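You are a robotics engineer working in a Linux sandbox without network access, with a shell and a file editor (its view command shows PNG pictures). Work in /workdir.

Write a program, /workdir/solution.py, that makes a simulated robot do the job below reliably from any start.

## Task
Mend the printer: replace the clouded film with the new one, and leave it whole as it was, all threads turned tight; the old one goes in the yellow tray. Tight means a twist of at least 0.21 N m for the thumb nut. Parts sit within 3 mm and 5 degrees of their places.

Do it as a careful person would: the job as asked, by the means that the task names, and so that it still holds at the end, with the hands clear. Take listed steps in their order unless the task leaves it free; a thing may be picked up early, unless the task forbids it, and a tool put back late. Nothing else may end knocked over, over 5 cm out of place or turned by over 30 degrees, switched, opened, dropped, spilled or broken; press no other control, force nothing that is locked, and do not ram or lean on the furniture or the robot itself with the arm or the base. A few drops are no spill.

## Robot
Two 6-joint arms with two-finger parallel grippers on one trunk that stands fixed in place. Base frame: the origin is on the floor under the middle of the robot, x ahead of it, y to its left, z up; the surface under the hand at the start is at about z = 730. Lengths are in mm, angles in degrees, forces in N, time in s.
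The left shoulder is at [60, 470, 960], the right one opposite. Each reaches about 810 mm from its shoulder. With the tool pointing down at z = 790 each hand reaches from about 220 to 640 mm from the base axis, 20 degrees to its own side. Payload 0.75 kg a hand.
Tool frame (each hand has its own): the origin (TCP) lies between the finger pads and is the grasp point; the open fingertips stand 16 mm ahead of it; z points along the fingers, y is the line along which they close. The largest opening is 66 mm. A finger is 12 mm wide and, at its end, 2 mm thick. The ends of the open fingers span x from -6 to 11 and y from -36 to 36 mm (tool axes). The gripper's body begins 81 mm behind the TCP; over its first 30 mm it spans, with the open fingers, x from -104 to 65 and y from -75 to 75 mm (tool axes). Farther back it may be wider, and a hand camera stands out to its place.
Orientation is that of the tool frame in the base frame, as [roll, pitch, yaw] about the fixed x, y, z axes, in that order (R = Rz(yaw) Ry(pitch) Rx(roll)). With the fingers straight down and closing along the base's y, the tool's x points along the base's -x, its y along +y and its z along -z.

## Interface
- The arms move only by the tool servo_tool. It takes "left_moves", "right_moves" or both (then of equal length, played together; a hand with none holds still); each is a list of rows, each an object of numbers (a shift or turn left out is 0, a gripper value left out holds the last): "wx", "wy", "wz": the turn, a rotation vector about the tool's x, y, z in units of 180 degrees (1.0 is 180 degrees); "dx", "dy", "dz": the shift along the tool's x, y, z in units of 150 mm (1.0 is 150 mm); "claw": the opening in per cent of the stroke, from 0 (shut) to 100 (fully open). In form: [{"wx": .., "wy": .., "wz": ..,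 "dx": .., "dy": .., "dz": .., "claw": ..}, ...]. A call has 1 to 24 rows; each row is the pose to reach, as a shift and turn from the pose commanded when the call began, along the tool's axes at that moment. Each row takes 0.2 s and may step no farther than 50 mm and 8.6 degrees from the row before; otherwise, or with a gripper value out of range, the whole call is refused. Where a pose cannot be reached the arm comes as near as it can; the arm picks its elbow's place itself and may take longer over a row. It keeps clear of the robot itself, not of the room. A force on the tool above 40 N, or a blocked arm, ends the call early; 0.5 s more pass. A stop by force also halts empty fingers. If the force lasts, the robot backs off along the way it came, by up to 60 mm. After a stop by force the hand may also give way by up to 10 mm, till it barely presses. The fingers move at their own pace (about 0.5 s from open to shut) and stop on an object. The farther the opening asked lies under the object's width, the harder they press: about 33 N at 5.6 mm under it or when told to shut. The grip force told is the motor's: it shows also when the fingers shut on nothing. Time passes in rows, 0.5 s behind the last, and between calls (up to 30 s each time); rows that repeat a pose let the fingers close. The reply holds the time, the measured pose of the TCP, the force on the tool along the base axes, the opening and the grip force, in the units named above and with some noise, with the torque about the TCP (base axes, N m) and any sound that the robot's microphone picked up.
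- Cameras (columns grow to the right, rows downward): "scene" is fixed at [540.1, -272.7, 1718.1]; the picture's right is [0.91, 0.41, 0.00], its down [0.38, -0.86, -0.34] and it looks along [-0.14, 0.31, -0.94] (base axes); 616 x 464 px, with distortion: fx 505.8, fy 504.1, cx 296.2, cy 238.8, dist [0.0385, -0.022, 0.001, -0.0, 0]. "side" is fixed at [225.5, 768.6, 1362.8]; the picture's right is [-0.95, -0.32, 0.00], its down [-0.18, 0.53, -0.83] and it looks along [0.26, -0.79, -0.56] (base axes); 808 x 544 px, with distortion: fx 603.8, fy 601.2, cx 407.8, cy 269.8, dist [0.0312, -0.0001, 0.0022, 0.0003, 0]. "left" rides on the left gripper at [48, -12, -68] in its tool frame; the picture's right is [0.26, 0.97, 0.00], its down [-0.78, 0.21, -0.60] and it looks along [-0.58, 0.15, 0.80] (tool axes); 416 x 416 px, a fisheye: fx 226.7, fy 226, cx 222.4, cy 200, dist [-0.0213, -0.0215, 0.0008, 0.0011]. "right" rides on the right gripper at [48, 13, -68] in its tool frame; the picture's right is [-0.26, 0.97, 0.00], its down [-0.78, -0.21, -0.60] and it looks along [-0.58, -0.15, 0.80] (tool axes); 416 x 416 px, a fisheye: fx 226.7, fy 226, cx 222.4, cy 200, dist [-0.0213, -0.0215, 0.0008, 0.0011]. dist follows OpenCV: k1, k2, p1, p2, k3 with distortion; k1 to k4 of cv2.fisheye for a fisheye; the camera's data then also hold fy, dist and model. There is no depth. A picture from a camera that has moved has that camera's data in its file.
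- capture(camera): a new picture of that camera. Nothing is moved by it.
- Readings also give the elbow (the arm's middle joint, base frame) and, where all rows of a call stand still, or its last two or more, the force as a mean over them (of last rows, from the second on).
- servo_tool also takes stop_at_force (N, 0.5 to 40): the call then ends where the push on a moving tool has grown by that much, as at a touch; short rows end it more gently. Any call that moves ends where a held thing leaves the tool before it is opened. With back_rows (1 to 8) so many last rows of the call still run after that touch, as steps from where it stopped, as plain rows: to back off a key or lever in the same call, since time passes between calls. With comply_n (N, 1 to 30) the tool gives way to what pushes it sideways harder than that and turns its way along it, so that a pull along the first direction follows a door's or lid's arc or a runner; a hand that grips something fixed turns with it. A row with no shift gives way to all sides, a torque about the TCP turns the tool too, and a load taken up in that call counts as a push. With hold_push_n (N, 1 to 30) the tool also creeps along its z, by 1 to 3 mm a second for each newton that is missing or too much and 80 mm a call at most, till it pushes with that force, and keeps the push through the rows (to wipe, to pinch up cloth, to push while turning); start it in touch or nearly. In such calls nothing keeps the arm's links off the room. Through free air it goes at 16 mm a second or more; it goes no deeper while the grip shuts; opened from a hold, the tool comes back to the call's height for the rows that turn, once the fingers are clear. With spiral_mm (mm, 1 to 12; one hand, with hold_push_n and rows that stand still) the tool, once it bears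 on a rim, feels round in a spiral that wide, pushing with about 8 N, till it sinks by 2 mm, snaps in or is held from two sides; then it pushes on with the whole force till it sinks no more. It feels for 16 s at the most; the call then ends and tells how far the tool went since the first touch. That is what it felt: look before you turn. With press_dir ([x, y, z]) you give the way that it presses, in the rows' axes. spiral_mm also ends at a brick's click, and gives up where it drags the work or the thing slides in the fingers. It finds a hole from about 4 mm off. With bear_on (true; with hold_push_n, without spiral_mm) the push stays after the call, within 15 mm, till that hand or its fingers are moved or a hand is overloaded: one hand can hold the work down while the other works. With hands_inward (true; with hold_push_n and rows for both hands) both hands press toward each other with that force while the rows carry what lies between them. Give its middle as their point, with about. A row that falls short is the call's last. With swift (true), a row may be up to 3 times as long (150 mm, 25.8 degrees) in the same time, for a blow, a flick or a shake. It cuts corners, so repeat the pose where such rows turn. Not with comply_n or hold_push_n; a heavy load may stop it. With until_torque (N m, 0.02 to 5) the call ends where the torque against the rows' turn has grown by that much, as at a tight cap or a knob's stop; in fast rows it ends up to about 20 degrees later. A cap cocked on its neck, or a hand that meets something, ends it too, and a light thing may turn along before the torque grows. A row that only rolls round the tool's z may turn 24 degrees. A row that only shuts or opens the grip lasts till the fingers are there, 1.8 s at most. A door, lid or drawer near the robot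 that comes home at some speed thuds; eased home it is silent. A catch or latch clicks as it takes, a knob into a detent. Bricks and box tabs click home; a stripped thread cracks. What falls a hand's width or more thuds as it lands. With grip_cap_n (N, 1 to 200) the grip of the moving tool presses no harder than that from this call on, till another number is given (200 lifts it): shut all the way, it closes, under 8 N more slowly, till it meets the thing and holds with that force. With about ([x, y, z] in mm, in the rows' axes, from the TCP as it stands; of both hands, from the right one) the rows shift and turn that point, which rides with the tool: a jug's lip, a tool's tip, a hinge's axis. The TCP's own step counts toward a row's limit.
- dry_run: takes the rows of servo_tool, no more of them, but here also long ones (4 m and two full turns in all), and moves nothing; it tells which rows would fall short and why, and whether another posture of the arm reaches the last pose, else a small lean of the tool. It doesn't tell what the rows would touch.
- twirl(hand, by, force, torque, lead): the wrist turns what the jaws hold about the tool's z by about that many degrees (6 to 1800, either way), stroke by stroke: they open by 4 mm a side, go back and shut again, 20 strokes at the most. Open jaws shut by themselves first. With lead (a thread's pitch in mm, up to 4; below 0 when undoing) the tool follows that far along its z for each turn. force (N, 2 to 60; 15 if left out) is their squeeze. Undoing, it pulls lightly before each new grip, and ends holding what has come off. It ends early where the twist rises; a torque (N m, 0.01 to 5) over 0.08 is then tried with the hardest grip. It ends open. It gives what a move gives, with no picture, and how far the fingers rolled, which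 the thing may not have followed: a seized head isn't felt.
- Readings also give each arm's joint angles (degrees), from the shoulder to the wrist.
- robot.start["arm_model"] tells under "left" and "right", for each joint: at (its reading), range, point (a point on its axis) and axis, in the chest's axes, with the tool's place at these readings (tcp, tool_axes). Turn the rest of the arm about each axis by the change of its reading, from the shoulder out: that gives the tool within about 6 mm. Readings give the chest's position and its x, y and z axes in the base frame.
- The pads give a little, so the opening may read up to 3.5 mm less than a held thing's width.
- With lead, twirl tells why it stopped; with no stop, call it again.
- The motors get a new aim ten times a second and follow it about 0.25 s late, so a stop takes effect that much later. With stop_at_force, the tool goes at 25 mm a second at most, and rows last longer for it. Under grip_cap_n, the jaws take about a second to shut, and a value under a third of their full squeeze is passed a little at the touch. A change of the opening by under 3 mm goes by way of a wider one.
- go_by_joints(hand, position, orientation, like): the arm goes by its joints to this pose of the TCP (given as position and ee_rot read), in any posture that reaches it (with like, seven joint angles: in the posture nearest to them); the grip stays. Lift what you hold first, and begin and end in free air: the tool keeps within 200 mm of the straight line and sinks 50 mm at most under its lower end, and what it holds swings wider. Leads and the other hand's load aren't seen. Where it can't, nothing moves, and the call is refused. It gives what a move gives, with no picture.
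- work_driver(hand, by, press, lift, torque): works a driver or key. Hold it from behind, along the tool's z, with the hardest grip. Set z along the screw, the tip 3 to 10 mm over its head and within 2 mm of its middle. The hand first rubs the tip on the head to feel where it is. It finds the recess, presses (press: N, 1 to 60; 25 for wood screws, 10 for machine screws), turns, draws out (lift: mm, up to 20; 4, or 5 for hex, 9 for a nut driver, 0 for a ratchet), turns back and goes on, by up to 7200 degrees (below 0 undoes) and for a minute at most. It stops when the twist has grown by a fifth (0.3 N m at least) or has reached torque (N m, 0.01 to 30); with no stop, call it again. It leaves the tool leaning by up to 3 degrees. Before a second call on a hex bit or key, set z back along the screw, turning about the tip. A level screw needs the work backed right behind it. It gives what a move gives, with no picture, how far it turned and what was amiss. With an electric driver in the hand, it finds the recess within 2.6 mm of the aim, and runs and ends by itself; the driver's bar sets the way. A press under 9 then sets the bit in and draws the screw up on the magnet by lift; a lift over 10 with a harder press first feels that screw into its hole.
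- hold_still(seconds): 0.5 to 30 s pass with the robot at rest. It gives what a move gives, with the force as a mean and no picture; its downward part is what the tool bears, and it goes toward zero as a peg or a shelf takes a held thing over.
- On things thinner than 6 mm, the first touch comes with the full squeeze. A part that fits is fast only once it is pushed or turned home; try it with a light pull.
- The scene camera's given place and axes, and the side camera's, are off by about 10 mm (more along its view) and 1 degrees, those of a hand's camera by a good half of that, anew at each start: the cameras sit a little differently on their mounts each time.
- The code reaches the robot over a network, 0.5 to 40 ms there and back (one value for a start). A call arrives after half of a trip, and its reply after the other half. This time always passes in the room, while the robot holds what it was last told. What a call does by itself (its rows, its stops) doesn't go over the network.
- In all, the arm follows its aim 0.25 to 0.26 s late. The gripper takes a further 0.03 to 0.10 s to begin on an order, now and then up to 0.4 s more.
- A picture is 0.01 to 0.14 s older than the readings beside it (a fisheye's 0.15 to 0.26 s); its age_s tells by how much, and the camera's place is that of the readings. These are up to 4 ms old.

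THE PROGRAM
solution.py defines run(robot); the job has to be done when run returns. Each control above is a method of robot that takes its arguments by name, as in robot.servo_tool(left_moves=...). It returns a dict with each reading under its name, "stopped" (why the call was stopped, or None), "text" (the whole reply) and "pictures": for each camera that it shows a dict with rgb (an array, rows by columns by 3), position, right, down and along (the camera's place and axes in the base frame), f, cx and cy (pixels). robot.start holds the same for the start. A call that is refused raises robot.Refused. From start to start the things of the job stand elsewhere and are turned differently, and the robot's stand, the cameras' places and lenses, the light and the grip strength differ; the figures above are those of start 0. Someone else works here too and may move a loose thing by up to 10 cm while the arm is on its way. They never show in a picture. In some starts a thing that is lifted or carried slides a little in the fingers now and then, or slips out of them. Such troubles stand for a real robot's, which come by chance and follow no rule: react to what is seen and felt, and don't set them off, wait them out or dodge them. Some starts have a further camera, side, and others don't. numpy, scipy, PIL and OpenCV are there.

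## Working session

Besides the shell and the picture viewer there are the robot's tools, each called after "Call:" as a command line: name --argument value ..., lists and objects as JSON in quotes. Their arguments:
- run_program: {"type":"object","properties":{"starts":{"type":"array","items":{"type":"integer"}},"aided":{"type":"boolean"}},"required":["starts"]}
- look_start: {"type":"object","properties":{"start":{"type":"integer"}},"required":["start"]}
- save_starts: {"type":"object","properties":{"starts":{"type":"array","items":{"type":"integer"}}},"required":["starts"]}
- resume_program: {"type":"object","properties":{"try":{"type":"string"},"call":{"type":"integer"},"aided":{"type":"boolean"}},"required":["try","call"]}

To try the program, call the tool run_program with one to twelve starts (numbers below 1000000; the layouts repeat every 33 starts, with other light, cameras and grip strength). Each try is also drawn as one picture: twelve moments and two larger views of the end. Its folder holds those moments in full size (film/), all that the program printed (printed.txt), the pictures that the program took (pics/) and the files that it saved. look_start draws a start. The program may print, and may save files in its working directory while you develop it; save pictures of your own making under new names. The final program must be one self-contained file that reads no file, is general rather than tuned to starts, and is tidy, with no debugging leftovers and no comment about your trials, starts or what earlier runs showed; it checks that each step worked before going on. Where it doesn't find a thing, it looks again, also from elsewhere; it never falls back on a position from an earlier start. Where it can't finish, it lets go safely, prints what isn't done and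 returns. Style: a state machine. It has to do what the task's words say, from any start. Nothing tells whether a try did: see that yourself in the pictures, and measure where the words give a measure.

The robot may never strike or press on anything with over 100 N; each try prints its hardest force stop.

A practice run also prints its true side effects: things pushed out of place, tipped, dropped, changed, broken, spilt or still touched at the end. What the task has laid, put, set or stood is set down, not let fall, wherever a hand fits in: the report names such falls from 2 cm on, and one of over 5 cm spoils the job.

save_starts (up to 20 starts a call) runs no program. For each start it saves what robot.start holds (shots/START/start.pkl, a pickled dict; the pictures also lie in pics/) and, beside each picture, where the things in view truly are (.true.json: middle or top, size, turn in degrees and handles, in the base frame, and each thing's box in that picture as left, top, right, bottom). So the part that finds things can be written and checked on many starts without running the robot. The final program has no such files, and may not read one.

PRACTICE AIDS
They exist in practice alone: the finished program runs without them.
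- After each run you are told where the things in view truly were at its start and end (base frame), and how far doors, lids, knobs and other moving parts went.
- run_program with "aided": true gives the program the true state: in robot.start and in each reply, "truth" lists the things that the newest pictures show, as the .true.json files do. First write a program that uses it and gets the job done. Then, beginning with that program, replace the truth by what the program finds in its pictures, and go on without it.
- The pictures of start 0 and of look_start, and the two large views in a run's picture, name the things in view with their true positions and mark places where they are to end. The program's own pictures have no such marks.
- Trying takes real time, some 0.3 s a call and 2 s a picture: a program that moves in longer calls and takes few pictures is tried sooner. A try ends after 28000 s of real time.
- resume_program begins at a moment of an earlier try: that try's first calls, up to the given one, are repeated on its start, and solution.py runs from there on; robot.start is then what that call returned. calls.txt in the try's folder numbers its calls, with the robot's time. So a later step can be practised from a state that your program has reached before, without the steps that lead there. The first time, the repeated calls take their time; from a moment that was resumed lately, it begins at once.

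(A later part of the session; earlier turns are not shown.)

Call:
run_program --starts '[724,725,726,727,728,729,730,731,732,733,734,735]'

```text
start 724: the program ran to its end; ended at 652 s after 436 calls; force stops 0; side effects: none; picture: runs/049_start724/film.png
truly, at the start (base frame, mm): new film middle [400.0, -179.0, 740.0], turned 10.0 degrees; vat frame middle [383.0, 25.0, 809.0], turned -90.0 degrees; thumb nut middle [383.0, 111.0, 832.0], turned -90.0 degrees; thumb nut middle [383.0, -61.0, 832.0], turned -90.0 degrees; clouded film middle [373.0, 25.0, 800.0], turned -90.0 degrees; yellow tray top [355.0, 275.0, 734.0], turned -90.0 degrees; small printer middle [405.0, 25.0, 837.0], turned -90.0 degrees; yellow tray middle [355.0, 275.0, 742.0], turned -90.0 degrees; vat film leaflet middle [672.0, 218.0, 863.0], turned -80.0 degrees
truly, at the end (base frame, mm): new film middle [372.0, 25.0, 800.0], turned -90.0 degrees; vat frame middle [383.0, 25.0, 809.0], turned -90.0 degrees; thumb nut middle [383.0, 111.0, 832.0], turned -141.0 degrees; thumb nut middle [383.0, -61.0, 832.0], turned -158.0 degrees; clouded film middle [356.0, 279.0, 744.0], turned 0.0 degrees; yellow tray top [355.0, 275.0, 734.0], turned -90.0 degrees; deckhouse middle [410.0, -548.0, 747.0], turned -95.0 degrees; magnet tin middle [405.0, 560.0, 738.0], turned -98.0 degrees; towing bollard middle [495.0, -505.0, 743.0], turned -98.0 degrees; ballast block middle [330.0, -575.0, 739.0], turned -82.0 degrees; towing winch middle [500.0, -585.0, 744.0], turned -80.0 degrees; printed van middle [285.0, 565.0, 739.0], turned 10.0 degrees; brown parts box right back ear middle [417.0, 666.0, 731.0], turned to 0.0 degrees (shut 90.0, open 0.0); brown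 parts box right side middle [333.0, 666.0, 731.0], turned to 0.0 degrees (shut 90.0, open 0.0); brown parts box right lid wing middle [499.0, 677.0, 731.0], turned to 0.0 degrees (shut 90.0, open 0.0); yellow tray middle [355.0, 275.0, 742.0], turned -90.0 degrees
truly, parts that move: brown parts box right back ear turns from 90 (shut) to 0 (open) degrees: 0 at the start, 0 to 0 on the way, 0 at the end; brown parts box right side turns from 90 (shut) to 0 (open) degrees: 0 at the start, 0 to 0 on the way, 0 at the end; brown parts box right lid wing turns from 90 (shut) to 0 (open) degrees: 0 at the start, 0 to 0 on the way, 0 at the end; brown parts box right front ear turns from 90 (shut) to 0 (open) degrees: -0 at the start, -0 to -0 on the way, -0 at the end; brown parts box back wall turns from 90 (shut) to 0 (open) degrees: -0 at the start, -0 to -0 on the way, -0 at the end
The new film is in, both thumb nuts are tight, and the clouded film lies in the tray.

start 725: the program ran to its end; ended at 897 s after 580 calls; force stops 0; side effects: none; picture: runs/049_start725/film.png
truly, at the start (base frame, mm): new film middle [382.0, -390.0, 740.0], turned -163.0 degrees; vat frame middle [433.0, -75.0, 809.0], turned -90.0 degrees; thumb nut middle [433.0, 11.0, 832.0], turned -90.0 degrees; thumb nut middle [433.0, -161.0, 832.0], turned -90.0 degrees; clouded film middle [423.0, -75.0, 800.0], turned -90.0 degrees; yellow tray top [405.0, 175.0, 734.0], turned -90.0 degrees; small printer middle [455.0, -75.0, 837.0], turned -90.0 degrees; yellow tray middle [405.0, 175.0, 742.0], turned -90.0 degrees; vat film leaflet middle [696.0, 90.0, 863.0], turned -93.0 degrees; sealed resin bottle middle [790.0, -300.0, 822.0], turned -98.0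 degrees; towing bollard middle [545.0, -605.0, 743.0], turned -98.0 degrees; deckhouse middle [460.0, -648.0, 747.0], turned -95.0 degrees
truly, at the end (base frame, mm): new film middle [422.0, -73.0, 800.0], turned -90.0 degrees; vat frame middle [431.0, -75.0, 809.0], turned -90.0 degrees; thumb nut middle [432.0, 12.0, 832.0], turned -24.0 degrees; thumb nut middle [432.0, -160.0, 832.0], turned 67.0 degrees; clouded film middle [409.0, 173.0, 744.0], turned -180.0 degrees; yellow tray top [405.0, 175.0, 734.0], turned -90.0 degrees; magnet tin middle [455.0, 460.0, 738.0], turned -98.0 degrees; printed van middle [335.0, 465.0, 739.0], turned 10.0 degrees; brown parts box right side middle [383.0, 566.0, 731.0], turned to 0.0 degrees (shut 90.0, open 0.0); brown parts box right back ear middle [467.0, 566.0, 731.0], turned to 0.0 degrees (shut 90.0, open 0.0); deckhouse middle [460.0, -648.0, 747.0], turned -95.0 degrees; brown parts box right front ear middle [296.0, 566.0, 731.0], turned to -0.0 degrees (shut 90.0, open 0.0); towing bollard middle [545.0, -605.0, 743.0], turned -98.0 degrees; ballast block middle [380.0, -675.0, 739.0], turned -82.0 degrees; brown parts box middle [383.0, 670.0, 731.0], turned -90.0 degrees; brown parts box right lid wing middle [549.0, 577.0, 731.0], turned to 0.0 degrees (shut 90.0, open 0.0)
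truly, parts that move: brown parts box right side turns from 90 (shut) to 0 (open) degrees: 0 at the start, 0 to 0 on the way, 0 at the end; brown parts box right back ear turns from 90 (shut) to 0 (open) degrees: 0 at the start, 0 to 0 on the way, 0 at the end; brown parts box right front ear turns from 90 (shut) to 0 (open) degrees: -0 at the start, -0 to -0 on the way, -0 at the end; brown parts box right lid wing turns from 90 (shut) to 0 (open) degrees: 0 at the start, 0 to 0 on the way, 0 at the end; brown parts box back wall turns from 90 (shut) to 0 (open) degrees: -0 at the start, -0 to -0 on the way, -0 at the end; brown parts box front wall turns from 90 (shut) to 0 (open) degrees: -0 at the start, -0 to -0 on the way, -0 at the end; brown parts box wall top turns from 90 (shut) to 0 (open) degrees: -0 at the start, -0 to -0 on the way, -0 at the end; brown parts box lid turns from 90 (shut) to 0 (open) degrees: -0 at the start, -0 to -0 on the way, -0 at the end
The new film is in, both thumb nuts are tight, and the clouded film lies in the tray.

start 726: the program ran to its end; ended at 647 s after 433 calls; force stops 0; side effects: none; picture: runs/049_start726/film.png
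truly, at the start (base frame, mm): new film middle [458.0, -214.0, 740.0], turned 2.0 degrees; vat frame middle [433.0, -25.0, 809.0], turned -90.0 degrees; thumb nut middle [433.0, 61.0, 832.0], turned -90.0 degrees; thumb nut middle [433.0, -111.0, 832.0], turned -90.0 degrees; clouded film middle [423.0, -25.0, 800.0], turned -90.0 degrees; yellow tray top [405.0, 225.0, 734.0], turned -90.0 degrees; small printer middle [455.0, -25.0, 837.0], turned -90.0 degrees; yellow tray middle [405.0, 225.0, 742.0], turned -90.0 degrees; vat film leaflet middle [739.0, 212.0, 863.0], turned -88.0 degrees
truly, at the end (base frame, mm): new film middle [422.0, -26.0, 800.0], turned -90.0 degrees; vat frame middle [433.0, -25.0, 809.0], turned -90.0 degrees; thumb nut middle [433.0, 61.0, 832.0], turned 131.0 degrees; thumb nut middle [433.0, -111.0, 832.0], turned -78.0 degrees; clouded film middle [412.0, 227.0, 744.0], turned -1.0 degrees; yellow tray top [405.0, 225.0, 734.0], turned -90.0 degrees; printed van middle [335.0, 515.0, 739.0], turned 10.0 degrees; magnet tin middle [455.0, 510.0, 738.0], turned -98.0 degrees; deckhouse middle [460.0, -598.0, 747.0], turned -95.0 degrees; brown parts box right side middle [383.0, 616.0, 731.0], turned to 0.0 degrees (shut 90.0, open 0.0); ballast block middle [380.0, -625.0, 739.0], turned -82.0 degrees; towing bollard middle [545.0, -555.0, 743.0], turned -98.0 degrees; brown parts box right back ear middle [467.0, 616.0, 731.0], turned to 0.0 degrees (shut 90.0, open 0.0); brown parts box right front ear middle [296.0, 616.0, 731.0], turned to -0.0 degrees (shut 90.0, open 0.0); towing winch middle [550.0, -635.0, 744.0], turned -80.0 degrees; brown parts box right lid wing middle [549.0, 627.0, 731.0], turned to 0.0 degrees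 (shut 90.0, open 0.0)
truly, parts that move: brown parts box right side turns from 90 (shut) to 0 (open) degrees: 0 at the start, 0 to 0 on the way, 0 at the end; brown parts box right back ear turns from 90 (shut) to 0 (open) degrees: 0 at the start, 0 to 0 on the way, 0 at the end; brown parts box right front ear turns from 90 (shut) to 0 (open) degrees: -0 at the start, -0 to -0 on the way, -0 at the end; brown parts box right lid wing turns from 90 (shut) to 0 (open) degrees: 0 at the start, 0 to 0 on the way, 0 at the end; brown parts box back wall turns from 90 (shut) to 0 (open) degrees: -0 at the start, -0 to -0 on the way, -0 at the end; brown parts box front wall turns from 90 (shut) to 0 (open) degrees: -0 at the start, -0 to -0 on the way, -0 at the end
The new film is in, both thumb nuts are tight, and the clouded film lies in the tray.

start 727: the program ran to its end; ended at 644 s after 421 calls; force stops 0; side effects: none; picture: runs/049_start727/film.png
truly, at the start (base frame, mm): new film middle [459.0, -332.0, 740.0], turned -133.0 degrees; vat frame middle [433.0, -125.0, 809.0], turned -90.0 degrees; thumb nut middle [433.0, -39.0, 832.0], turned -90.0 degrees; thumb nut middle [433.0, -211.0, 832.0], turned -90.0 degrees; clouded film middle [423.0, -125.0, 800.0], turned -90.0 degrees; yellow tray top [405.0, 125.0, 734.0], turned -90.0 degrees; yellow tray middle [405.0, 125.0, 742.0], turned -90.0 degrees; small printer middle [455.0, -125.0, 837.0], turned -90.0 degrees
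truly, at the end (base frame, mm): new film middle [423.0, -125.0, 800.0], turned -90.0 degrees; vat frame middle [433.0, -125.0, 809.0], turned -90.0 degrees; thumb nut middle [433.0, -39.0, 832.0], turned -129.0 degrees; thumb nut middle [433.0, -211.0, 832.0], turned 63.0 degrees; clouded film middle [405.0, 126.0, 744.0], turned 0.0 degrees; yellow tray top [405.0, 125.0, 734.0], turned -90.0 degrees; brown parts box right side middle [383.0, 516.0, 731.0], turned to 0.0 degrees (shut 90.0, open 0.0); printed van middle [335.0, 415.0, 739.0], turned 10.0 degrees; brown parts box right back ear middle [467.0, 516.0, 731.0], turned to 0.0 degrees (shut 90.0, open 0.0); magnet tin middle [455.0, 410.0, 738.0], turned -98.0 degrees; brown parts box right front ear middle [296.0, 516.0, 731.0], turned to -0.0 degrees (shut 90.0, open 0.0); brown parts box middle [383.0, 620.0, 731.0], turned -90.0 degrees; brown parts box back wall middle [467.0, 620.0, 731.0], turned to -0.0 degrees (shut 90.0, open 0.0); brown parts box front wall middle [299.0, 620.0, 731.0], turned to -0.0 degrees (shut 90.0, open 0.0); brown parts box right lid wing middle [549.0, 527.0, 731.0], turned to 0.0 degrees (shut 90.0, open 0.0); brown parts box wall top middle [273.0, 620.0, 731.0], turned to -0.0 degrees (shut 90.0, open 0.0)
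truly, parts that move: brown parts box right side turns from 90 (shut) to 0 (open) degrees: 0 at the start, 0 to 0 on the way, 0 at the end; brown parts box right back ear turns from 90 (shut) to 0 (open) degrees: 0 at the start, 0 to 0 on the way, 0 at the end; brown parts box right front ear turns from 90 (shut) to 0 (open) degrees: -0 at the start, -0 to -0 on the way, -0 at the end; brown parts box back wall turns from 90 (shut) to 0 (open) degrees: -0 at the start, -0 to -0 on the way, -0 at the end; brown parts box front wall turns from 90 (shut) to 0 (open) degrees: -0 at the start, -0 to -0 on the way, -0 at the end; brown parts box right lid wing turns from 90 (shut) to 0 (open) degrees: 0 at the start, 0 to 0 on the way, 0 at the end; brown parts box wall top turns from 90 (shut) to 0 (open) degrees: -0 at the start, -0 to -0 on the way, -0 at the end
The new film is in, both thumb nuts are tight, and the clouded film lies in the tray.

start 728: the program ran to its end; ended at 652 s after 429 calls; force stops 1, the hardest at 40 N; side effects: none; picture: runs/049_start728/film.png
truly, at the start (base frame, mm): new film middle [402.0, -364.0, 740.0], turned 69.0 degrees; vat frame middle [383.0, -75.0, 809.0], turned -90.0 degrees; thumb nut middle [383.0, 11.0, 832.0], turned -90.0 degrees; thumb nut middle [383.0, -161.0, 832.0], turned -90.0 degrees; clouded film middle [373.0, -75.0, 800.0], turned -90.0 degrees; yellow tray top [355.0, 175.0, 734.0], turned -90.0 degrees; small printer middle [405.0, -75.0, 837.0], turned -90.0 degrees; yellow tray middle [355.0, 175.0, 742.0], turned -90.0 degrees; vat film leaflet middle [636.0, 84.0, 863.0], turned -93.0 degrees; sealed resin bottle middle [740.0, -300.0, 822.0], turned -98.0 degrees
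truly, at the end (base frame, mm): new film middle [372.0, -75.0, 800.0], turned -90.0 degrees; vat frame middle [383.0, -75.0, 809.0], turned -90.0 degrees; thumb nut middle [382.0, 11.0, 832.0], turned -35.0 degrees; thumb nut middle [383.0, -161.0, 832.0], turned -23.0 degrees; clouded film middle [358.0, 170.0, 744.0], turned -180.0 degrees; yellow tray top [355.0, 175.0, 734.0], turned -90.0 degrees; magnet tin middle [405.0, 460.0, 738.0], turned -98.0 degrees; brown parts box right back ear middle [417.0, 566.0, 731.0], turned to 0.0 degrees (shut 90.0, open 0.0); brown parts box right side middle [333.0, 566.0, 731.0], turned to 0.0 degrees (shut 90.0, open 0.0); printed van middle [285.0, 465.0, 739.0], turned 10.0 degrees; deckhouse middle [410.0, -648.0, 747.0], turned -95.0 degrees; brown parts box right lid wing middle [499.0, 577.0, 731.0], turned to 0.0 degrees (shut 90.0, open 0.0); towing bollard middle [495.0, -605.0, 743.0], turned -98.0 degrees; ballast block middle [330.0, -675.0, 739.0], turned -82.0 degrees; brown parts box lid middle [496.0, 670.0, 731.0], turned to -0.0 degrees (shut 90.0, open 0.0); towing winch middle [500.0, -685.0, 744.0], turned -80.0 degrees
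truly, parts that move: brown parts box right back ear turns from 90 (shut) to 0 (open) degrees: 0 at the start, 0 to 0 on the way, 0 at the end; brown parts box right side turns from 90 (shut) to 0 (open) degrees: 0 at the start, 0 to 0 on the way, 0 at the end; brown parts box right lid wing turns from 90 (shut) to 0 (open) degrees: 0 at the start, 0 to 0 on the way, 0 at the end; brown parts box right front ear turns from 90 (shut) to 0 (open) degrees: -0 at the start, -0 to -0 on the way, -0 at the end; brown parts box back wall turns from 90 (shut) to 0 (open) degrees: -0 at the start, -0 to -0 on the way, -0 at the end; brown parts box lid turns from 90 (shut) to 0 (open) degrees: -0 at the start, -0 to -0 on the way, -0 at the end; brown parts box lid flap turns from 90 (shut) to 0 (open) degrees: 0 at the start, 0 to 0 on the way, 0 at the end; brown parts box left back ear turns from 90 (shut) to 0 (open) degrees: 0 at the start, 0 to 0 on the way, 0 at the end
mount: stopped in row 12 (right hand): the force on the tool passed its limit at 40 N (the readings are from after the stop); the commanded pose is now the measured one
The new film is in, both thumb nuts are tight, and the clouded film lies in the tray.

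start 729: the program ran to its end; ended at 626 s after 411 calls; force stops 0; side effects: none; picture: runs/049_start729/film.png
truly, at the start (base frame, mm): new film middle [427.0, -238.0, 740.0], turned -16.0 degrees; vat frame middle [383.0, -25.0, 809.0], turned -90.0 degrees; thumb nut middle [383.0, 61.0, 832.0], turned -90.0 degrees; thumb nut middle [383.0, -111.0, 832.0], turned -90.0 degrees; clouded film middle [373.0, -25.0, 800.0], turned -90.0 degrees; yellow tray top [355.0, 225.0, 734.0], turned -90.0 degrees; yellow tray middle [355.0, 225.0, 742.0], turned -90.0 degrees; small printer middle [405.0, -25.0, 837.0], turned -90.0 degrees; vat film leaflet middle [632.0, 216.0, 863.0], turned -93.0 degrees
truly, at the end (base frame, mm): new film middle [373.0, -25.0, 800.0], turned -90.0 degrees; vat frame middle [383.0, -24.0, 809.0], turned -90.0 degrees; thumb nut middle [383.0, 61.0, 832.0], turned 36.0 degrees; thumb nut middle [382.0, -111.0, 832.0], turned 15.0 degrees; clouded film middle [360.0, 226.0, 744.0], turned 0.0 degrees; yellow tray top [355.0, 225.0, 734.0], turned -90.0 degrees; magnet tin middle [405.0, 510.0, 738.0], turned -98.0 degrees; deckhouse middle [410.0, -598.0, 747.0], turned -95.0 degrees; towing bollard middle [495.0, -555.0, 743.0], turned -98.0 degrees; printed van middle [285.0, 515.0, 739.0], turned 10.0 degrees; brown parts box right back ear middle [417.0, 616.0, 731.0], turned to 0.0 degrees (shut 90.0, open 0.0); ballast block middle [330.0, -625.0, 739.0], turned -82.0 degrees; brown parts box right side middle [333.0, 616.0, 731.0], turned to 0.0 degrees (shut 90.0, open 0.0); towing winch middle [500.0, -635.0, 744.0], turned -80.0 degrees; brown parts box right lid wing middle [499.0,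 627.0, 731.0], turned to 0.0 degrees (shut 90.0, open 0.0); brown parts box right front ear middle [247.0, 616.0, 731.0], turned to -0.0 degrees (shut 90.0, open 0.0)
truly, parts that move: brown parts box right back ear turns from 90 (shut) to 0 (open) degrees: 0 at the start, 0 to 0 on the way, 0 at the end; brown parts box right side turns from 90 (shut) to 0 (open) degrees: 0 at the start, 0 to 0 on the way, 0 at the end; brown parts box right lid wing turns from 90 (shut) to 0 (open) degrees: 0 at the start, 0 to 0 on the way, 0 at the end; brown parts box right front ear turns from 90 (shut) to 0 (open) degrees: -0 at the start, -0 to -0 on the way, -0 at the end; brown parts box back wall turns from 90 (shut) to 0 (open) degrees: -0 at the start, -0 to -0 on the way, -0 at the end; brown parts box lid turns from 90 (shut) to 0 (open) degrees: -0 at the start, -0 to -0 on the way, -0 at the end
The new film is in, both thumb nuts are tight, and the clouded film lies in the tray.

start 730: the program ran to its end; ended at 640 s after 411 calls; force stops 0; side effects: none; picture: runs/049_start730/film.png
truly, at the start (base frame, mm): new film middle [510.0, -192.0, 740.0], turned 161.0 degrees; vat frame middle [433.0, 25.0, 809.0], turned -90.0 degrees; thumb nut middle [433.0, 111.0, 832.0], turned -90.0 degrees; thumb nut middle [433.0, -61.0, 832.0], turned -90.0 degrees; clouded film middle [423.0, 25.0, 800.0], turned -90.0 degrees; yellow tray top [405.0, 275.0, 734.0], turned -90.0 degrees; small printer middle [455.0, 25.0, 837.0], turned -90.0 degrees; yellow tray middle [405.0, 275.0, 742.0], turned -90.0 degrees
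truly, at the end (base frame, mm): new film middle [422.0, 26.0, 800.0], turned -90.0 degrees; vat frame middle [433.0, 26.0, 809.0], turned -90.0 degrees; thumb nut middle [433.0, 111.0, 832.0], turned 122.0 degrees; thumb nut middle [432.0, -61.0, 832.0], turned -133.0 degrees; clouded film middle [410.0, 276.0, 744.0], turned 0.0 degrees; yellow tray top [405.0, 275.0, 734.0], turned -90.0 degrees; deckhouse middle [460.0, -548.0, 747.0], turned -95.0 degrees; magnet tin middle [455.0, 560.0, 738.0], turned -98.0 degrees; printed van middle [335.0, 565.0, 739.0], turned 10.0 degrees; towing bollard middle [545.0, -505.0, 743.0], turned -98.0 degrees; towing winch middle [550.0, -585.0, 744.0], turned -80.0 degrees; brown parts box right side middle [383.0, 666.0, 731.0], turned to 0.0 degrees (shut 90.0, open 0.0); brown parts box right back ear middle [467.0, 666.0, 731.0], turned to 0.0 degrees (shut 90.0, open 0.0); brown parts box right front ear middle [297.0, 666.0, 731.0], turned to -0.0 degrees (shut 90.0, open 0.0); yellow tray middle [405.0, 275.0, 742.0], turned -90.0 degrees; brown parts box right lid wing middle [549.0, 677.0, 731.0], turned to 0.0 degrees (shut 90.0, open 0.0)
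truly, parts that move: brown parts box right side turns from 90 (shut) to 0 (open) degrees: 0 at the start, 0 to 0 on the way, 0 at the end; brown parts box right back ear turns from 90 (shut) to 0 (open) degrees: 0 at the start, 0 to 0 on the way, 0 at the end; brown parts box right front ear turns from 90 (shut) to 0 (open) degrees: -0 at the start, -0 to -0 on the way, -0 at the end; brown parts box right lid wing turns from 90 (shut) to 0 (open) degrees: 0 at the start, 0 to 0 on the way, 0 at the end; brown parts box back wall turns from 90 (shut) to 0 (open) degrees: -0 at the start, -0 to -0 on the way, -0 at the end
The new film is in, both thumb nuts are tight, and the clouded film lies in the tray.

start 731: the program ran to its end; ended at 622 s after 410 calls; force stops 0; side effects: none; picture: runs/049_start731/film.png
truly, at the start (base frame, mm): new film middle [277.0, -195.0, 740.0], turned -110.0 degrees; vat frame middle [383.0, 25.0, 809.0], turned -90.0 degrees; thumb nut middle [383.0, 111.0, 832.0], turned -90.0 degrees; thumb nut middle [383.0, -61.0, 832.0], turned -90.0 degrees; clouded film middle [373.0, 25.0, 800.0], turned -90.0 degrees; yellow tray top [355.0, 275.0, 734.0], turned -90.0 degrees; small printer middle [405.0, 25.0, 837.0], turned -90.0 degrees; yellow tray middle [355.0, 275.0, 742.0], turned -90.0 degrees; vat film leaflet middle [660.0, 206.0, 863.0], turned -101.0 degrees; magnet tin middle [405.0, 560.0, 738.0], turned -98.0 degrees; printed van middle [285.0, 565.0, 739.0], turned 10.0 degrees
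truly, at the end (base frame, mm): new film middle [373.0, 26.0, 800.0], turned -90.0 degrees; vat frame middle [383.0, 26.0, 809.0], turned -90.0 degrees; thumb nut middle [383.0, 111.0, 832.0], turned 12.0 degrees; thumb nut middle [383.0, -61.0, 832.0], turned -160.0 degrees; clouded film middle [358.0, 278.0, 744.0], turned -1.0 degrees; yellow tray top [355.0, 275.0, 734.0], turned -90.0 degrees; deckhouse middle [410.0, -548.0, 747.0], turned -95.0 degrees; magnet tin middle [405.0, 560.0, 738.0], turned -98.0 degrees; towing bollard middle [495.0, -505.0, 743.0], turned -98.0 degrees; ballast block middle [330.0, -575.0, 739.0], turned -82.0 degrees; towing winch middle [500.0, -585.0, 744.0], turned -80.0 degrees; printed van middle [285.0, 565.0, 739.0], turned 10.0 degrees; brown parts box right back ear middle [417.0, 666.0, 731.0], turned to 0.0 degrees (shut 90.0, open 0.0); brown parts box right side middle [333.0, 666.0, 731.0], turned to 0.0 degrees (shut 90.0, open 0.0); brown parts box right lid wing middle [499.0, 677.0, 731.0], turned to 0.0 degrees (shut 90.0, open 0.0); yellow tray middle [355.0, 275.0, 742.0], turned -90.0 degrees
truly, parts that move: brown parts box right back ear turns from 90 (shut) to 0 (open) degrees: 0 at the start, 0 to 0 on the way, 0 at the end; brown parts box right side turns from 90 (shut) to 0 (open) degrees: 0 at the start, 0 to 0 on the way, 0 at the end; brown parts box right lid wing turns from 90 (shut) to 0 (open) degrees: 0 at the start, 0 to 0 on the way, 0 at the end; brown parts box right front ear turns from 90 (shut) to 0 (open) degrees: -0 at the start, -0 to -0 on the way, -0 at the end; brown parts box back wall turns from 90 (shut) to 0 (open) degrees: -0 at the start, -0 to -0 on the way, -0 at the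 end
The new film is in, both thumb nuts are tight, and the clouded film lies in the tray.

start 732: the program ran to its end; ended at 642 s after 430 calls; force stops 0; side effects: none; picture: runs/049_start732/film.png
truly, at the start (base frame, mm): new film middle [306.0, -325.0, 740.0], turned -51.0 degrees; vat frame middle [383.0, -125.0, 809.0], turned -90.0 degrees; thumb nut middle [383.0, -39.0, 832.0], turned -90.0 degrees; thumb nut middle [383.0, -211.0, 832.0], turned -90.0 degrees; clouded film middle [373.0, -125.0, 800.0], turned -90.0 degrees; yellow tray top [355.0, 125.0, 734.0], turned -90.0 degrees; yellow tray middle [355.0, 125.0, 742.0], turned -90.0 degrees; small printer middle [405.0, -125.0, 837.0], turned -90.0 degrees; vat film leaflet middle [631.0, 163.0, 863.0], turned -88.0 degrees; sealed resin bottle middle [740.0, -350.0, 822.0], turned -98.0 degrees
truly, at the end (base frame, mm): new film middle [374.0, -125.0, 800.0], turned -90.0 degrees; vat frame middle [384.0, -125.0, 809.0], turned -90.0 degrees; thumb nut middle [383.0, -39.0, 832.0], turned 17.0 degrees; thumb nut middle [383.0, -211.0, 832.0], turned 36.0 degrees; clouded film middle [349.0, 122.0, 744.0], turned 180.0 degrees; yellow tray top [355.0, 125.0, 734.0], turned -90.0 degrees; brown parts box right back ear middle [417.0, 516.0, 731.0], turned to 0.0 degrees (shut 90.0, open 0.0); magnet tin middle [405.0, 410.0, 738.0], turned -98.0 degrees; brown parts box right side middle [333.0, 516.0, 731.0], turned to 0.0 degrees (shut 90.0, open 0.0); brown parts box right lid wing middle [499.0, 527.0, 731.0], turned to 0.0 degrees (shut 90.0, open 0.0); printed van middle [285.0, 415.0, 739.0], turned 10.0 degrees; brown parts box back wall middle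 [418.0, 620.0, 731.0], turned to -0.0 degrees (shut 90.0, open 0.0); brown parts box middle [333.0, 620.0, 731.0], turned -90.0 degrees; brown parts box right front ear middle [247.0, 516.0, 731.0], turned to -0.0 degrees (shut 90.0, open 0.0); brown parts box lid middle [497.0, 620.0, 731.0], turned to -0.0 degrees (shut 90.0, open 0.0); towing bollard middle [495.0, -655.0, 743.0], turned -98.0 degrees
truly, parts that move: brown parts box right back ear turns from 90 (shut) to 0 (open) degrees: 0 at the start, 0 to 0 on the way, 0 at the end; brown parts box right side turns from 90 (shut) to 0 (open) degrees: 0 at the start, 0 to 0 on the way, 0 at the end; brown parts box right lid wing turns from 90 (shut) to 0 (open) degrees: 0 at the start, 0 to 0 on the way, 0 at the end; brown parts box back wall turns from 90 (shut) to 0 (open) degrees: -0 at the start, -0 to -0 on the way, -0 at the end; brown parts box right front ear turns from 90 (shut) to 0 (open) degrees: -0 at the start, -0 to -0 on the way, -0 at the end; brown parts box lid turns from 90 (shut) to 0 (open) degrees: -0 at the start, -0 to -0 on the way, -0 at the end
The new film is in, both thumb nuts are tight, and the clouded film lies in the tray.

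start 733: the program ran to its end; ended at 976 s after 627 calls; force stops 1, the hardest at 40 N; side effects: none; picture: runs/049_start733/film.png
truly, at the start (base frame, mm): new film middle [383.0, -190.0, 740.0], turned -9.0 degrees; vat frame middle [433.0, 75.0, 809.0], turned -90.0 degrees; thumb nut middle [433.0, 161.0, 832.0], turned -90.0 degrees; thumb nut middle [433.0, -11.0, 832.0], turned -90.0 degrees; clouded film middle [423.0, 75.0, 800.0], turned -90.0 degrees; yellow tray top [405.0, 325.0, 734.0], turned -90.0 degrees; small printer middle [455.0, 75.0, 837.0], turned -90.0 degrees; yellow tray middle [405.0, 325.0, 742.0], turned -90.0 degrees
truly, at the end (base frame, mm): new film middle [423.0, 75.0, 800.0], turned -90.0 degrees; vat frame middle [433.0, 74.0, 809.0], turned -90.0 degrees; thumb nut middle [432.0, 160.0, 832.0], turned 108.0 degrees; thumb nut middle [432.0, -12.0, 832.0], turned 30.0 degrees; clouded film middle [412.0, 327.0, 744.0], turned 0.0 degrees; yellow tray top [405.0, 325.0, 734.0], turned -90.0 degrees; deckhouse middle [460.0, -498.0, 747.0], turned -95.0 degrees; ballast block middle [380.0, -525.0, 739.0], turned -82.0 degrees; magnet tin middle [455.0, 610.0, 738.0], turned -98.0 degrees; printed van middle [335.0, 615.0, 739.0], turned 10.0 degrees; towing winch middle [550.0, -535.0, 744.0], turned -80.0 degrees; towing bollard middle [545.0, -455.0, 743.0], turned -98.0 degrees; yellow tray middle [405.0, 325.0, 742.0], turned -90.0 degrees; brown parts box right side middle [383.0, 716.0, 731.0], turned to 0.0 degrees (shut 90.0, open 0.0); brown parts box right back ear middle [467.0, 716.0, 731.0], turned to 0.0 degrees (shut 90.0, open 0.0); brown parts box right front ear middle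 [296.0, 716.0, 731.0], turned to -0.0 degrees (shut 90.0, open 0.0)
truly, parts that move: brown parts box right side turns from 90 (shut) to 0 (open) degrees: 0 at the start, 0 to 0 on the way, 0 at the end; brown parts box right back ear turns from 90 (shut) to 0 (open) degrees: 0 at the start, 0 to 0 on the way, 0 at the end; brown parts box right front ear turns from 90 (shut) to 0 (open) degrees: -0 at the start, -0 to -0 on the way, -0 at the end; brown parts box right lid wing turns from 90 (shut) to 0 (open) degrees: 0 at the start, 0 to 0 on the way, 0 at the end
lower_on_studs: stopped in row 11 (right hand): the force on the tool passed its limit at 40 N (the readings are from after the stop); the commanded pose is now the measured one
pick: the left thumb nut is not where it was
The new film is in, both thumb nuts are tight, and the clouded film lies in the tray.

start 734: the program ran to its end; ended at 641 s after 425 calls; force stops 0; side effects: none; picture: runs/049_start734/film.png
truly, at the start (base frame, mm): new film middle [387.0, -224.0, 740.0], turned 73.0 degrees; vat frame middle [433.0, 25.0, 809.0], turned -90.0 degrees; thumb nut middle [433.0, 111.0, 832.0], turned -90.0 degrees; thumb nut middle [433.0, -61.0, 832.0], turned -90.0 degrees; clouded film middle [423.0, 25.0, 800.0], turned -90.0 degrees; yellow tray top [405.0, 275.0, 734.0], turned -90.0 degrees; small printer middle [455.0, 25.0, 837.0], turned -90.0 degrees; yellow tray middle [405.0, 275.0, 742.0], turned -90.0 degrees; vat film leaflet middle [708.0, 288.0, 863.0], turned -92.0 degrees
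truly, at the end (base frame, mm): new film middle [423.0, 25.0, 800.0], turned -90.0 degrees; vat frame middle [433.0, 25.0, 809.0], turned -90.0 degrees; thumb nut middle [433.0, 111.0, 832.0], turned 134.0 degrees; thumb nut middle [433.0, -61.0, 832.0], turned 13.0 degrees; clouded film middle [406.0, 279.0, 744.0], turned 0.0 degrees; yellow tray top [405.0, 275.0, 734.0], turned -90.0 degrees; deckhouse middle [460.0, -548.0, 747.0], turned -95.0 degrees; magnet tin middle [455.0, 560.0, 738.0], turned -98.0 degrees; printed van middle [335.0, 565.0, 739.0], turned 10.0 degrees; towing bollard middle [545.0, -505.0, 743.0], turned -98.0 degrees; towing winch middle [550.0, -585.0, 744.0], turned -80.0 degrees; brown parts box right side middle [383.0, 666.0, 731.0], turned to 0.0 degrees (shut 90.0, open 0.0); brown parts box right back ear middle [467.0, 666.0, 731.0], turned to 0.0 degrees (shut 90.0, open 0.0); brown parts box right front ear middle [297.0, 666.0, 731.0], turned to -0.0 degrees (shut 90.0, open 0.0); yellow tray middle [405.0, 275.0, 742.0], turned -90.0 degrees; brown parts box right lid wing middle [549.0, 677.0, 731.0], turned to 0.0 degrees (shut 90.0, open 0.0)
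truly, parts that move: brown parts box right side turns from 90 (shut) to 0 (open) degrees: 0 at the start, 0 to 0 on the way, 0 at the end; brown parts box right back ear turns from 90 (shut) to 0 (open) degrees: 0 at the start, 0 to 0 on the way, 0 at the end; brown parts box right front ear turns from 90 (shut) to 0 (open) degrees: -0 at the start, -0 to -0 on the way, -0 at the end; brown parts box right lid wing turns from 90 (shut) to 0 (open) degrees: 0 at the start, 0 to 0 on the way, 0 at the end
The new film is in, both thumb nuts are tight, and the clouded film lies in the tray.

start 735: the program ran to its end; ended at 644 s after 429 calls; force stops 0; side effects: none; picture: runs/049_start735/film.png
truly, at the start (base frame, mm): new film middle [473.0, -336.0, 740.0], turned -20.0 degrees; vat frame middle [383.0, -75.0, 809.0], turned -90.0 degrees; thumb nut middle [383.0, 11.0, 832.0], turned -90.0 degrees; thumb nut middle [383.0, -161.0, 832.0], turned -90.0 degrees; clouded film middle [373.0, -75.0, 800.0], turned -90.0 degrees; yellow tray top [355.0, 175.0, 734.0], turned -90.0 degrees; yellow tray middle [355.0, 175.0, 742.0], turned -90.0 degrees; small printer middle [405.0, -75.0, 837.0], turned -90.0 degrees; vat film leaflet middle [666.0, 99.0, 863.0], turned -106.0 degrees; magnet tin middle [405.0, 460.0, 738.0], turned -98.0 degrees; printed van middle [285.0, 465.0, 739.0], turned 10.0 degrees
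truly, at the end (base frame, mm): new film middle [373.0, -75.0, 800.0], turned -90.0 degrees; vat frame middle [384.0, -74.0, 809.0], turned -90.0 degrees; thumb nut middle [383.0, 11.0, 832.0], turned 9.0 degrees; thumb nut middle [382.0, -161.0, 832.0], turned 42.0 degrees; clouded film middle [357.0, 169.0, 744.0], turned -180.0 degrees; yellow tray top [355.0, 175.0, 734.0], turned -90.0 degrees; magnet tin middle [405.0, 460.0, 738.0], turned -98.0 degrees; brown parts box right back ear middle [417.0, 566.0, 731.0], turned to 0.0 degrees (shut 90.0, open 0.0); printed van middle [285.0, 465.0, 739.0], turned 10.0 degrees; brown parts box right side middle [333.0, 566.0, 731.0], turned to 0.0 degrees (shut 90.0, open 0.0); deckhouse middle [410.0, -648.0, 747.0], turned -95.0 degrees; towing bollard middle [495.0, -605.0, 743.0], turned -98.0 degrees; brown parts box right lid wing middle [499.0, 577.0, 731.0], turned to 0.0 degrees (shut 90.0, open 0.0); brown parts box right front ear middle [246.0, 566.0, 731.0], turned to -0.0 degrees (shut 90.0, open 0.0); ballast block middle [330.0, -675.0, 739.0], turned -82.0 degrees; brown parts box back wall middle [417.0, 670.0, 731.0], turned to -0.0 degrees (shut 90.0, open 0.0)
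truly, parts that move: brown parts box right back ear turns from 90 (shut) to 0 (open) degrees: 0 at the start, 0 to 0 on the way, 0 at the end; brown parts box right side turns from 90 (shut) to 0 (open) degrees: 0 at the start, 0 to 0 on the way, 0 at the end; brown parts box right lid wing turns from 90 (shut) to 0 (open) degrees: 0 at the start, 0 to 0 on the way, 0 at the end; brown parts box right front ear turns from 90 (shut) to 0 (open) degrees: -0 at the start, -0 to -0 on the way, -0 at the end; brown parts box back wall turns from 90 (shut) to 0 (open) degrees: -0 at the start, -0 to -0 on the way, -0 at the end; brown parts box lid turns from 90 (shut) to 0 (open) degrees: -0 at the start, -0 to -0 on the way, -0 at the end
The new film is in, both thumb nuts are tight, and the clouded film lies in the tray.
```

```bash
cd /workdir; for s in 728 733; do echo == $s; grep -n go_by runs/049_start$s/calls.txt | cut -d: -f2 | tr '\n' ';'; echo; ls runs/049_start$s/pics | grep png | tr '\n' ' '; echo; done; cat dev/mont.py
```

```text
== 728
2 4.2 s go_by_joints;8 9.3 s go_by_joints;203 341.0 s go_by_joints;323 514.7 s go_by_joints;
000_left.png 000_right.png 000_scene.png 000_side.png 005_left.png 007_left.png 012_right.png 014_right.png 015_scene.png 017_right.png 020_right.png 022_right.png 026_left.png 029_left.png 031_left.png 034_scene.png 037_left.png 039_left.png 044_left.png 050_left.png 056_left.png 062_left.png 067_left.png 074_left.png 083_left.png 086_left.png 096_left.png 097_scene.png 101_right.png 103_right.png 108_right.png 113_right.png 118_right.png 124_right.png 128_right.png 133_right.png 141_right.png 143_right.png 153_right.png 154_scene.png 156_right.png 158_right.png 171_right.png 175_right.png 184_right.png 185_scene.png 188_left.png 190_left.png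 203_left.png 206_left.png 217_left.png 218_scene.png 221_right.png 223_right.png 228_right.png 231_right.png 236_right.png 237_scene.png 240_right.png 242_right.png 244_right.png 249_right.png 261_right.png 265_right.png 266_scene.png 268_right.png 270_right.png 276_right.png 280_right.png 283_right.png 293_right.png 297_right.png 298_scene.png 300_right.png 302_right.png 306_right.png 309_right.png 315_right.png 318_right.png 321_right.png 323_right.png 325_right.png 331_right.png 335_right.png 339_right.png 346_right.png 350_right.png 356_right.png 357_scene.png 361_left.png 363_left.png 367_left.png 369_left.png 376_left.png 379_left.png 382_left.png 385_left.png 387_left.png 389_left.png 393_left.png 395_left.png 401_left.png 406_left.png 410_left.png 414_left.png 420_left.png 424_left.png 440_left.png 441_scene.png 444_right.png 446_right.png 464_right.png 465_scene.png 467_right.png 469_scene.png 
== 733
2 3.5 s go_by_joints;8 9.4 s go_by_joints;344 525.2 s go_by_joints;349 537.6 s go_by_joints;405 619.2 s go_by_joints;513 807.4 s go_by_joints;
000_left.png 000_right.png 000_scene.png 000_side.png 004_left.png 007_left.png 011_right.png 014_right.png 015_scene.png 017_right.png 020_right.png 022_right.png 026_left.png 029_left.png 031_left.png 034_scene.png 037_left.png 039_left.png 044_left.png 050_left.png 055_left.png 061_left.png 066_left.png 072_left.png 080_left.png 083_left.png 093_left.png 094_scene.png 098_right.png 100_right.png 105_right.png 113_right.png 121_right.png 125_right.png 132_right.png 139_right.png 147_right.png 153_right.png 160_right.png 166_right.png 172_right.png 179_right.png 185_right.png 192_right.png 197_right.png 205_right.png 211_right.png 216_right.png 223_right.png 229_right.png 234_right.png 242_right.png 244_right.png 255_right.png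 256_scene.png 259_left.png 261_left.png 274_left.png 277_left.png 287_left.png 288_scene.png 290_left.png 292_left.png 305_left.png 307_left.png 317_left.png 318_scene.png 321_right.png 323_right.png 328_right.png 330_right.png 337_right.png 342_right.png 345_right.png 351_right.png 358_right.png 365_right.png 369_right.png 376_right.png 379_right.png 387_scene.png 389_scene.png 392_left.png 393_scene.png 395_left.png 397_left.png 401_left.png 404_left.png 410_left.png 421_left.png 425_left.png 426_scene.png 429_right.png 431_right.png 436_right.png 438_right.png 440_right.png 443_right.png 446_right.png 451_right.png 453_right.png 455_right.png 460_right.png 462_right.png 465_right.png 467_right.png 472_right.png 474_right.png 479_right.png 484_right.png 489_right.png 495_right.png 499_right.png 504_right.png 510_right.png 516_right.png 520_right.png 524_right.png 530_right.png 534_right.png 539_right.png 543_right.png 547_right.png 551_right.png 557_right.png 558_scene.png 562_left.png 567_scene.png 569_scene.png 571_left.png 572_scene.png 574_left.png 576_left.png 580_left.png 583_left.png 589_left.png 592_left.png 595_left.png 597_left.png 599_left.png 603_left.png 606_left.png 610_left.png 614_left.png 621_left.png 625_left.png 630_left.png 634_left.png 651_left.png 652_scene.png 655_right.png 657_right.png 671_right.png 672_scene.png 675_left.png 677_scene.png 
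import sys,pickle,glob,cv2,numpy as np
# usage: mont.py out scale cols files...
out,sc,cols=sys.argv[1],float(sys.argv[2]),int(sys.argv[3])
ims=[]
for f in sys.argv[4:]:
    im=pickle.load(open(f,'rb'))['pic']['rgb'][...,::-1].copy() if f.endswith('pkl') else cv2.imread(f)
    im=cv2.resize(im,None,fx=sc,fy=sc,interpolation=cv2.INTER_CUBIC if sc>1 else cv2.INTER_AREA)
    cv2.putText(im,f.split('/')[-1],(3,12),0,0.45,(0,255,255),1)
    ims.append(im)
H=max(i.shape[0] for i in ims);W=max(i.shape[1] for i in ims)
ims=[cv2.copyMakeBorder(i,0,H-i.shape[0],0,W-i.shape[1],0) for i in ims]
while len(ims)%cols: ims.append(ims[0]*0)
cv2.imwrite(out,np.vstack([np.hstack(ims[i:i+cols]) for i in range(0,len(ims),cols)]))
```

```bash
cd /workdir && sed -n 194,208p runs/049_start728/calls.txt | tr '\n' ';'; echo; sed -n 326,362p runs/049_start733/calls.txt | tr '\n' ';'; A=runs/049_start728/pics; B=runs/049_start733/pics; python3 dev/mont.py /tmp/stops.png 0.7 4 $A/223_right.png $A/228_right.png $A/231_right.png $A/236_right.png $B/330_right.png $B/351_right.png $B/358_right.png $B/365_right.png; cat > /tmp/peek.py <<'E'
def run(robot):
    print(robot.start["text"])
E
cp /tmp/peek.py solution.py
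```

```text
194 330.0 s servo_tool;195 331.7 s servo_tool;196 331.7 s capture;197 335.3 s servo_tool;198 336.0 s servo_tool;199 336.0 s capture;200 337.6 s servo_tool;201 338.9 s servo_tool;202 340.3 s servo_tool;203 341.0 s go_by_joints;204 341.0 s capture;205 341.3 s capture;206 350.2 s servo_tool;207 352.6 s servo_tool;208 352.6 s capture;
326 508.8 s servo_tool;327 509.5 s servo_tool;328 509.6 s capture;329 510.6 s servo_tool;330 511.4 s servo_tool;331 512.2 s servo_tool;332 513.0 s servo_tool;333 513.8 s servo_tool;334 514.6 s servo_tool;335 514.6 s capture;336 517.7 s servo_tool;337 518.4 s servo_tool;338 518.5 s capture;339 519.5 s servo_tool;340 520.8 s servo_tool;341 521.8 s servo_tool;342 522.7 s servo_tool;343 524.5 s servo_tool;344 525.2 s go_by_joints;345 525.2 s capture;346 532.2 s servo_tool;347 532.3 s capture;348 536.9 s servo_tool;349 537.6 s go_by_joints;350 537.7 s capture;351 539.0 s capture;352 545.8 s servo_tool;353 545.8 s capture;354 549.1 s servo_tool;355 549.1 s capture;356 551.8 s servo_tool;357 552.7 s servo_tool;358 554.5 s servo_tool;359 554.5 s capture;360 560.3 s servo_tool;361 562.6 s servo_tool;362 562.7 s capture;
```

View /tmp/stops.png

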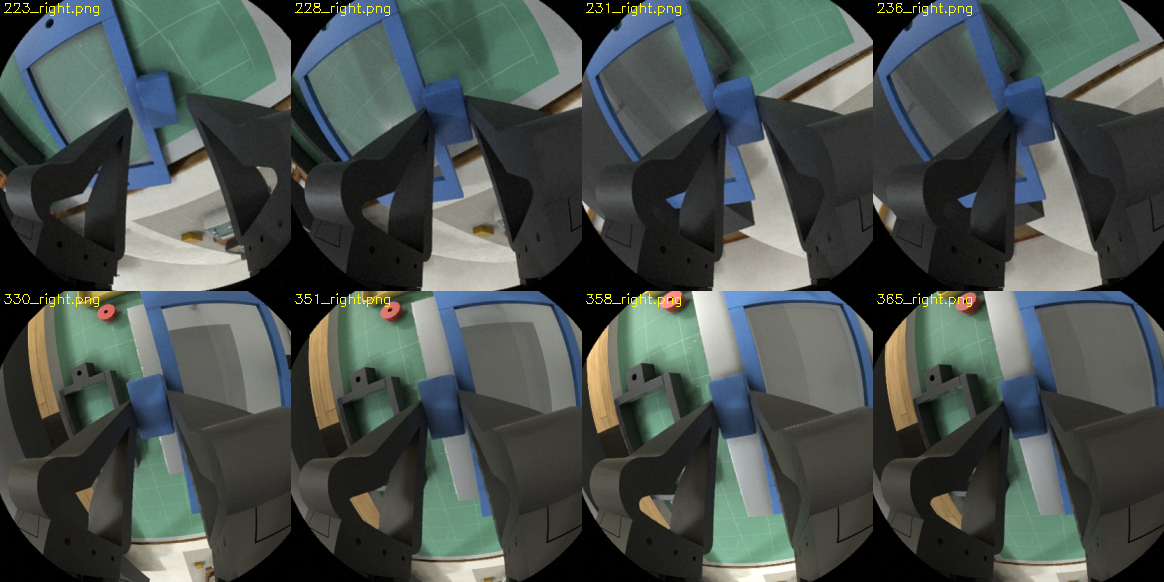

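Call:
resume_program --try "runs/049_start728" --call 197

```text
start 728: the program ran to its end; ended at 335 s after 0 calls; force stops 1, the hardest at 40 N; side effects: vat film is still touched; picture: runs/050_start728/film.png
truly, at the start (base frame, mm): new film middle [402.0, -364.0, 740.0], turned 69.0 degrees; vat frame middle [383.0, -75.0, 809.0], turned -90.0 degrees; thumb nut middle [383.0, 11.0, 832.0], turned -90.0 degrees; thumb nut middle [383.0, -161.0, 832.0], turned -90.0 degrees; clouded film middle [373.0, -75.0, 800.0], turned -90.0 degrees; yellow tray top [355.0, 175.0, 734.0], turned -90.0 degrees; small printer middle [405.0, -75.0, 837.0], turned -90.0 degrees; yellow tray middle [355.0, 175.0, 742.0], turned -90.0 degrees; vat film leaflet middle [636.0, 84.0, 863.0], turned -93.0 degrees; sealed resin bottle middle [740.0, -300.0, 822.0], turned -98.0 degrees
truly, at the end (base frame, mm): new film middle [244.0, -354.0, 892.0], turned 72.0 degrees; vat frame middle [257.0, -284.0, 743.0], turned 90.0 degrees; thumb nut middle [267.0, 43.0, 740.0], turned -120.0 degrees; thumb nut middle [501.0, -238.0, 740.0], turned -91.0 degrees; clouded film middle [358.0, 170.0, 744.0], turned -180.0 degrees; yellow tray top [355.0, 175.0, 734.0], turned -90.0 degrees; deckhouse middle [410.0, -648.0, 747.0], turned -95.0 degrees; magnet tin middle [405.0, 460.0, 738.0], turned -98.0 degrees; ballast block middle [330.0, -675.0, 739.0], turned -82.0 degrees; small printer middle [405.0, -75.0, 837.0], turned -90.0 degrees; towing bollard middle [495.0, -605.0, 743.0], turned -98.0 degrees; brown parts box right back ear middle [417.0, 566.0, 731.0], turned to 0.0 degrees (shut 90.0, open 0.0); brown parts box right side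 middle [333.0, 566.0, 731.0], turned to 0.0 degrees (shut 90.0, open 0.0); printed van middle [285.0, 465.0, 739.0], turned 10.0 degrees; brown parts box right lid wing middle [499.0, 577.0, 731.0], turned to 0.0 degrees (shut 90.0, open 0.0); brown parts box right front ear middle [246.0, 566.0, 731.0], turned to -0.0 degrees (shut 90.0, open 0.0)
truly, parts that move: brown parts box right back ear turns from 90 (shut) to 0 (open) degrees: 0 at the start, 0 to 0 on the way, 0 at the end; brown parts box right side turns from 90 (shut) to 0 (open) degrees: 0 at the start, 0 to 0 on the way, 0 at the end; brown parts box right lid wing turns from 90 (shut) to 0 (open) degrees: 0 at the start, 0 to 0 on the way, 0 at the end; brown parts box right front ear turns from 90 (shut) to 0 (open) degrees: -0 at the start, -0 to -0 on the way, -0 at the end; brown parts box back wall turns from 90 (shut) to 0 (open) degrees: -0 at the start, -0 to -0 on the way, -0 at the end; brown parts box lid turns from 90 (shut) to 0 (open) degrees: -0 at the start, -0 to -0 on the way, -0 at the end
time: 335.3
left_position: [400.4, 499.0, 1079.2]
left_ee_rot: [-176.5, 54.5, -175.8]
left_contact_force: [-2.0, 0.0, -2.8]
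left_torque: [0.01, -0.36, 0.08]
left_gripper_width: 31.0
left_grip_force: 0.0
left_joint angles: [-9.3, -33.5, 0.0, 132.6, 16.7, 27.7, -17.9]
left_elbow: [-54.1, 451.0, 1243.0]
right_position: [286.0, -370.3, 909.0]
right_ee_rot: [177.5, -5.9, 66.7]
right_contact_force: [-3.0, -0.7, 0.1]
right_torque: [0.04, -0.11, 0.12]
right_gripper_width: 19.0
right_grip_force: 32.7
right_joint angles: [21.9, -16.7, 0.0, 138.3, 3.0, 52.4, 133.6]
right_elbow: [32.9, -481.2, 1263.9]
right joints allow a turn about the tool's z of: [40.0, -310.0]
chest position: [-0.1, -0.0, 959.8]
chest axes: [[1.0, 0.0, 0.0], [0.0, 1.0, 0.0], [0.0, 0.0, 1.0]]
stops so far: 1, the hardest at 40 N
stopped in row 12 (right hand): the force on the tool passed its limit at 40 N (the readings are from after the stop); the commanded pose is now the measured one
```

Call:
resume_program --try "runs/049_start733" --call 336

```text
start 733: the program ran to its end; ended at 518 s after 0 calls; force stops 1, the hardest at 40 N; side effects: vat film is still touched; picture: runs/051_start733/film.png
truly, at the start (base frame, mm): new film middle [383.0, -190.0, 740.0], turned -9.0 degrees; vat frame middle [433.0, 75.0, 809.0], turned -90.0 degrees; thumb nut middle [433.0, 161.0, 832.0], turned -90.0 degrees; thumb nut middle [433.0, -11.0, 832.0], turned -90.0 degrees; clouded film middle [423.0, 75.0, 800.0], turned -90.0 degrees; yellow tray top [405.0, 325.0, 734.0], turned -90.0 degrees; small printer middle [455.0, 75.0, 837.0], turned -90.0 degrees; yellow tray middle [405.0, 325.0, 742.0], turned -90.0 degrees
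truly, at the end (base frame, mm): new film middle [424.0, 76.0, 800.0], turned -90.0 degrees; vat frame middle [267.0, 43.0, 743.0], turned 90.0 degrees; thumb nut middle [326.0, 210.0, 740.0], turned 29.0 degrees; thumb nut middle [490.0, -89.0, 740.0], turned 30.0 degrees; clouded film middle [412.0, 327.0, 744.0], turned 0.0 degrees; yellow tray top [405.0, 325.0, 734.0], turned -90.0 degrees; small printer middle [455.0, 75.0, 837.0], turned -90.0 degrees; yellow tray middle [405.0, 325.0, 742.0], turned -90.0 degrees; magnet tin middle [455.0, 610.0, 738.0], turned -98.0 degrees; printed van middle [335.0, 615.0, 739.0], turned 10.0 degrees; vat film leaflet middle [735.0, 232.0, 863.0], turned -94.0 degrees; brown parts box right side middle [383.0, 716.0, 731.0], turned to 0.0 degrees (shut 90.0, open 0.0); brown parts box right back ear middle [467.0, 716.0, 731.0], turned to 0.0 degrees (shut 90.0, open 0.0); brown parts box right front ear middle [296.0, 716.0, 731.0], turned to -0.0 degrees (shut 90.0, open 0.0); brown parts box right lid wing middle [549.0, 727.0, 731.0], turned to 0.0 degrees (shut 90.0, open 0.0)
truly, parts that move: brown parts box right side turns from 90 (shut) to 0 (open) degrees: 0 at the start, 0 to 0 on the way, 0 at the end; brown parts box right back ear turns from 90 (shut) to 0 (open) degrees: 0 at the start, 0 to 0 on the way, 0 at the end; brown parts box right front ear turns from 90 (shut) to 0 (open) degrees: -0 at the start, -0 to -0 on the way, -0 at the end; brown parts box right lid wing turns from 90 (shut) to 0 (open) degrees: 0 at the start, 0 to 0 on the way, 0 at the end
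time: 517.7
left_position: [395.5, 496.0, 1078.0]
left_ee_rot: [178.8, 54.4, 178.4]
left_contact_force: [1.4, -0.2, 4.4]
left_torque: [0.0, 0.35, -0.09]
left_gripper_width: 31.1
left_grip_force: 0.0
left_joint angles: [-8.6, -34.6, 0.0, 133.5, 15.3, 27.9, -19.6]
left_elbow: [-60.0, 451.8, 1241.0]
right_position: [376.8, 70.1, 810.4]
right_ee_rot: [179.8, -14.9, 94.3]
right_contact_force: [-11.4, -17.8, -1.3]
right_torque: [0.51, -0.24, -0.1]
right_gripper_width: 19.2
right_grip_force: 33.1
right_joint angles: [56.8, 59.8, 0.0, 40.9, 9.6, 67.5, 139.7]
right_elbow: [218.0, -228.0, 1058.9]
right joints allow a turn about the tool's z of: [30.0, -310.0]
chest position: [-0.0, 0.0, 960.0]
chest axes: [[1.0, 0.0, 0.0], [0.0, 1.0, 0.0], [0.0, 0.0, 1.0]]
stops so far: 1, the hardest at 40 N
stopped in row 11 (right hand): the force on the tool passed its limit at 40 N (the readings are from after the stop); the commanded pose is now the measured one
```

```bash
cd /workdir && cp old/final_c.py solution.py
```

```text
(no output)
```

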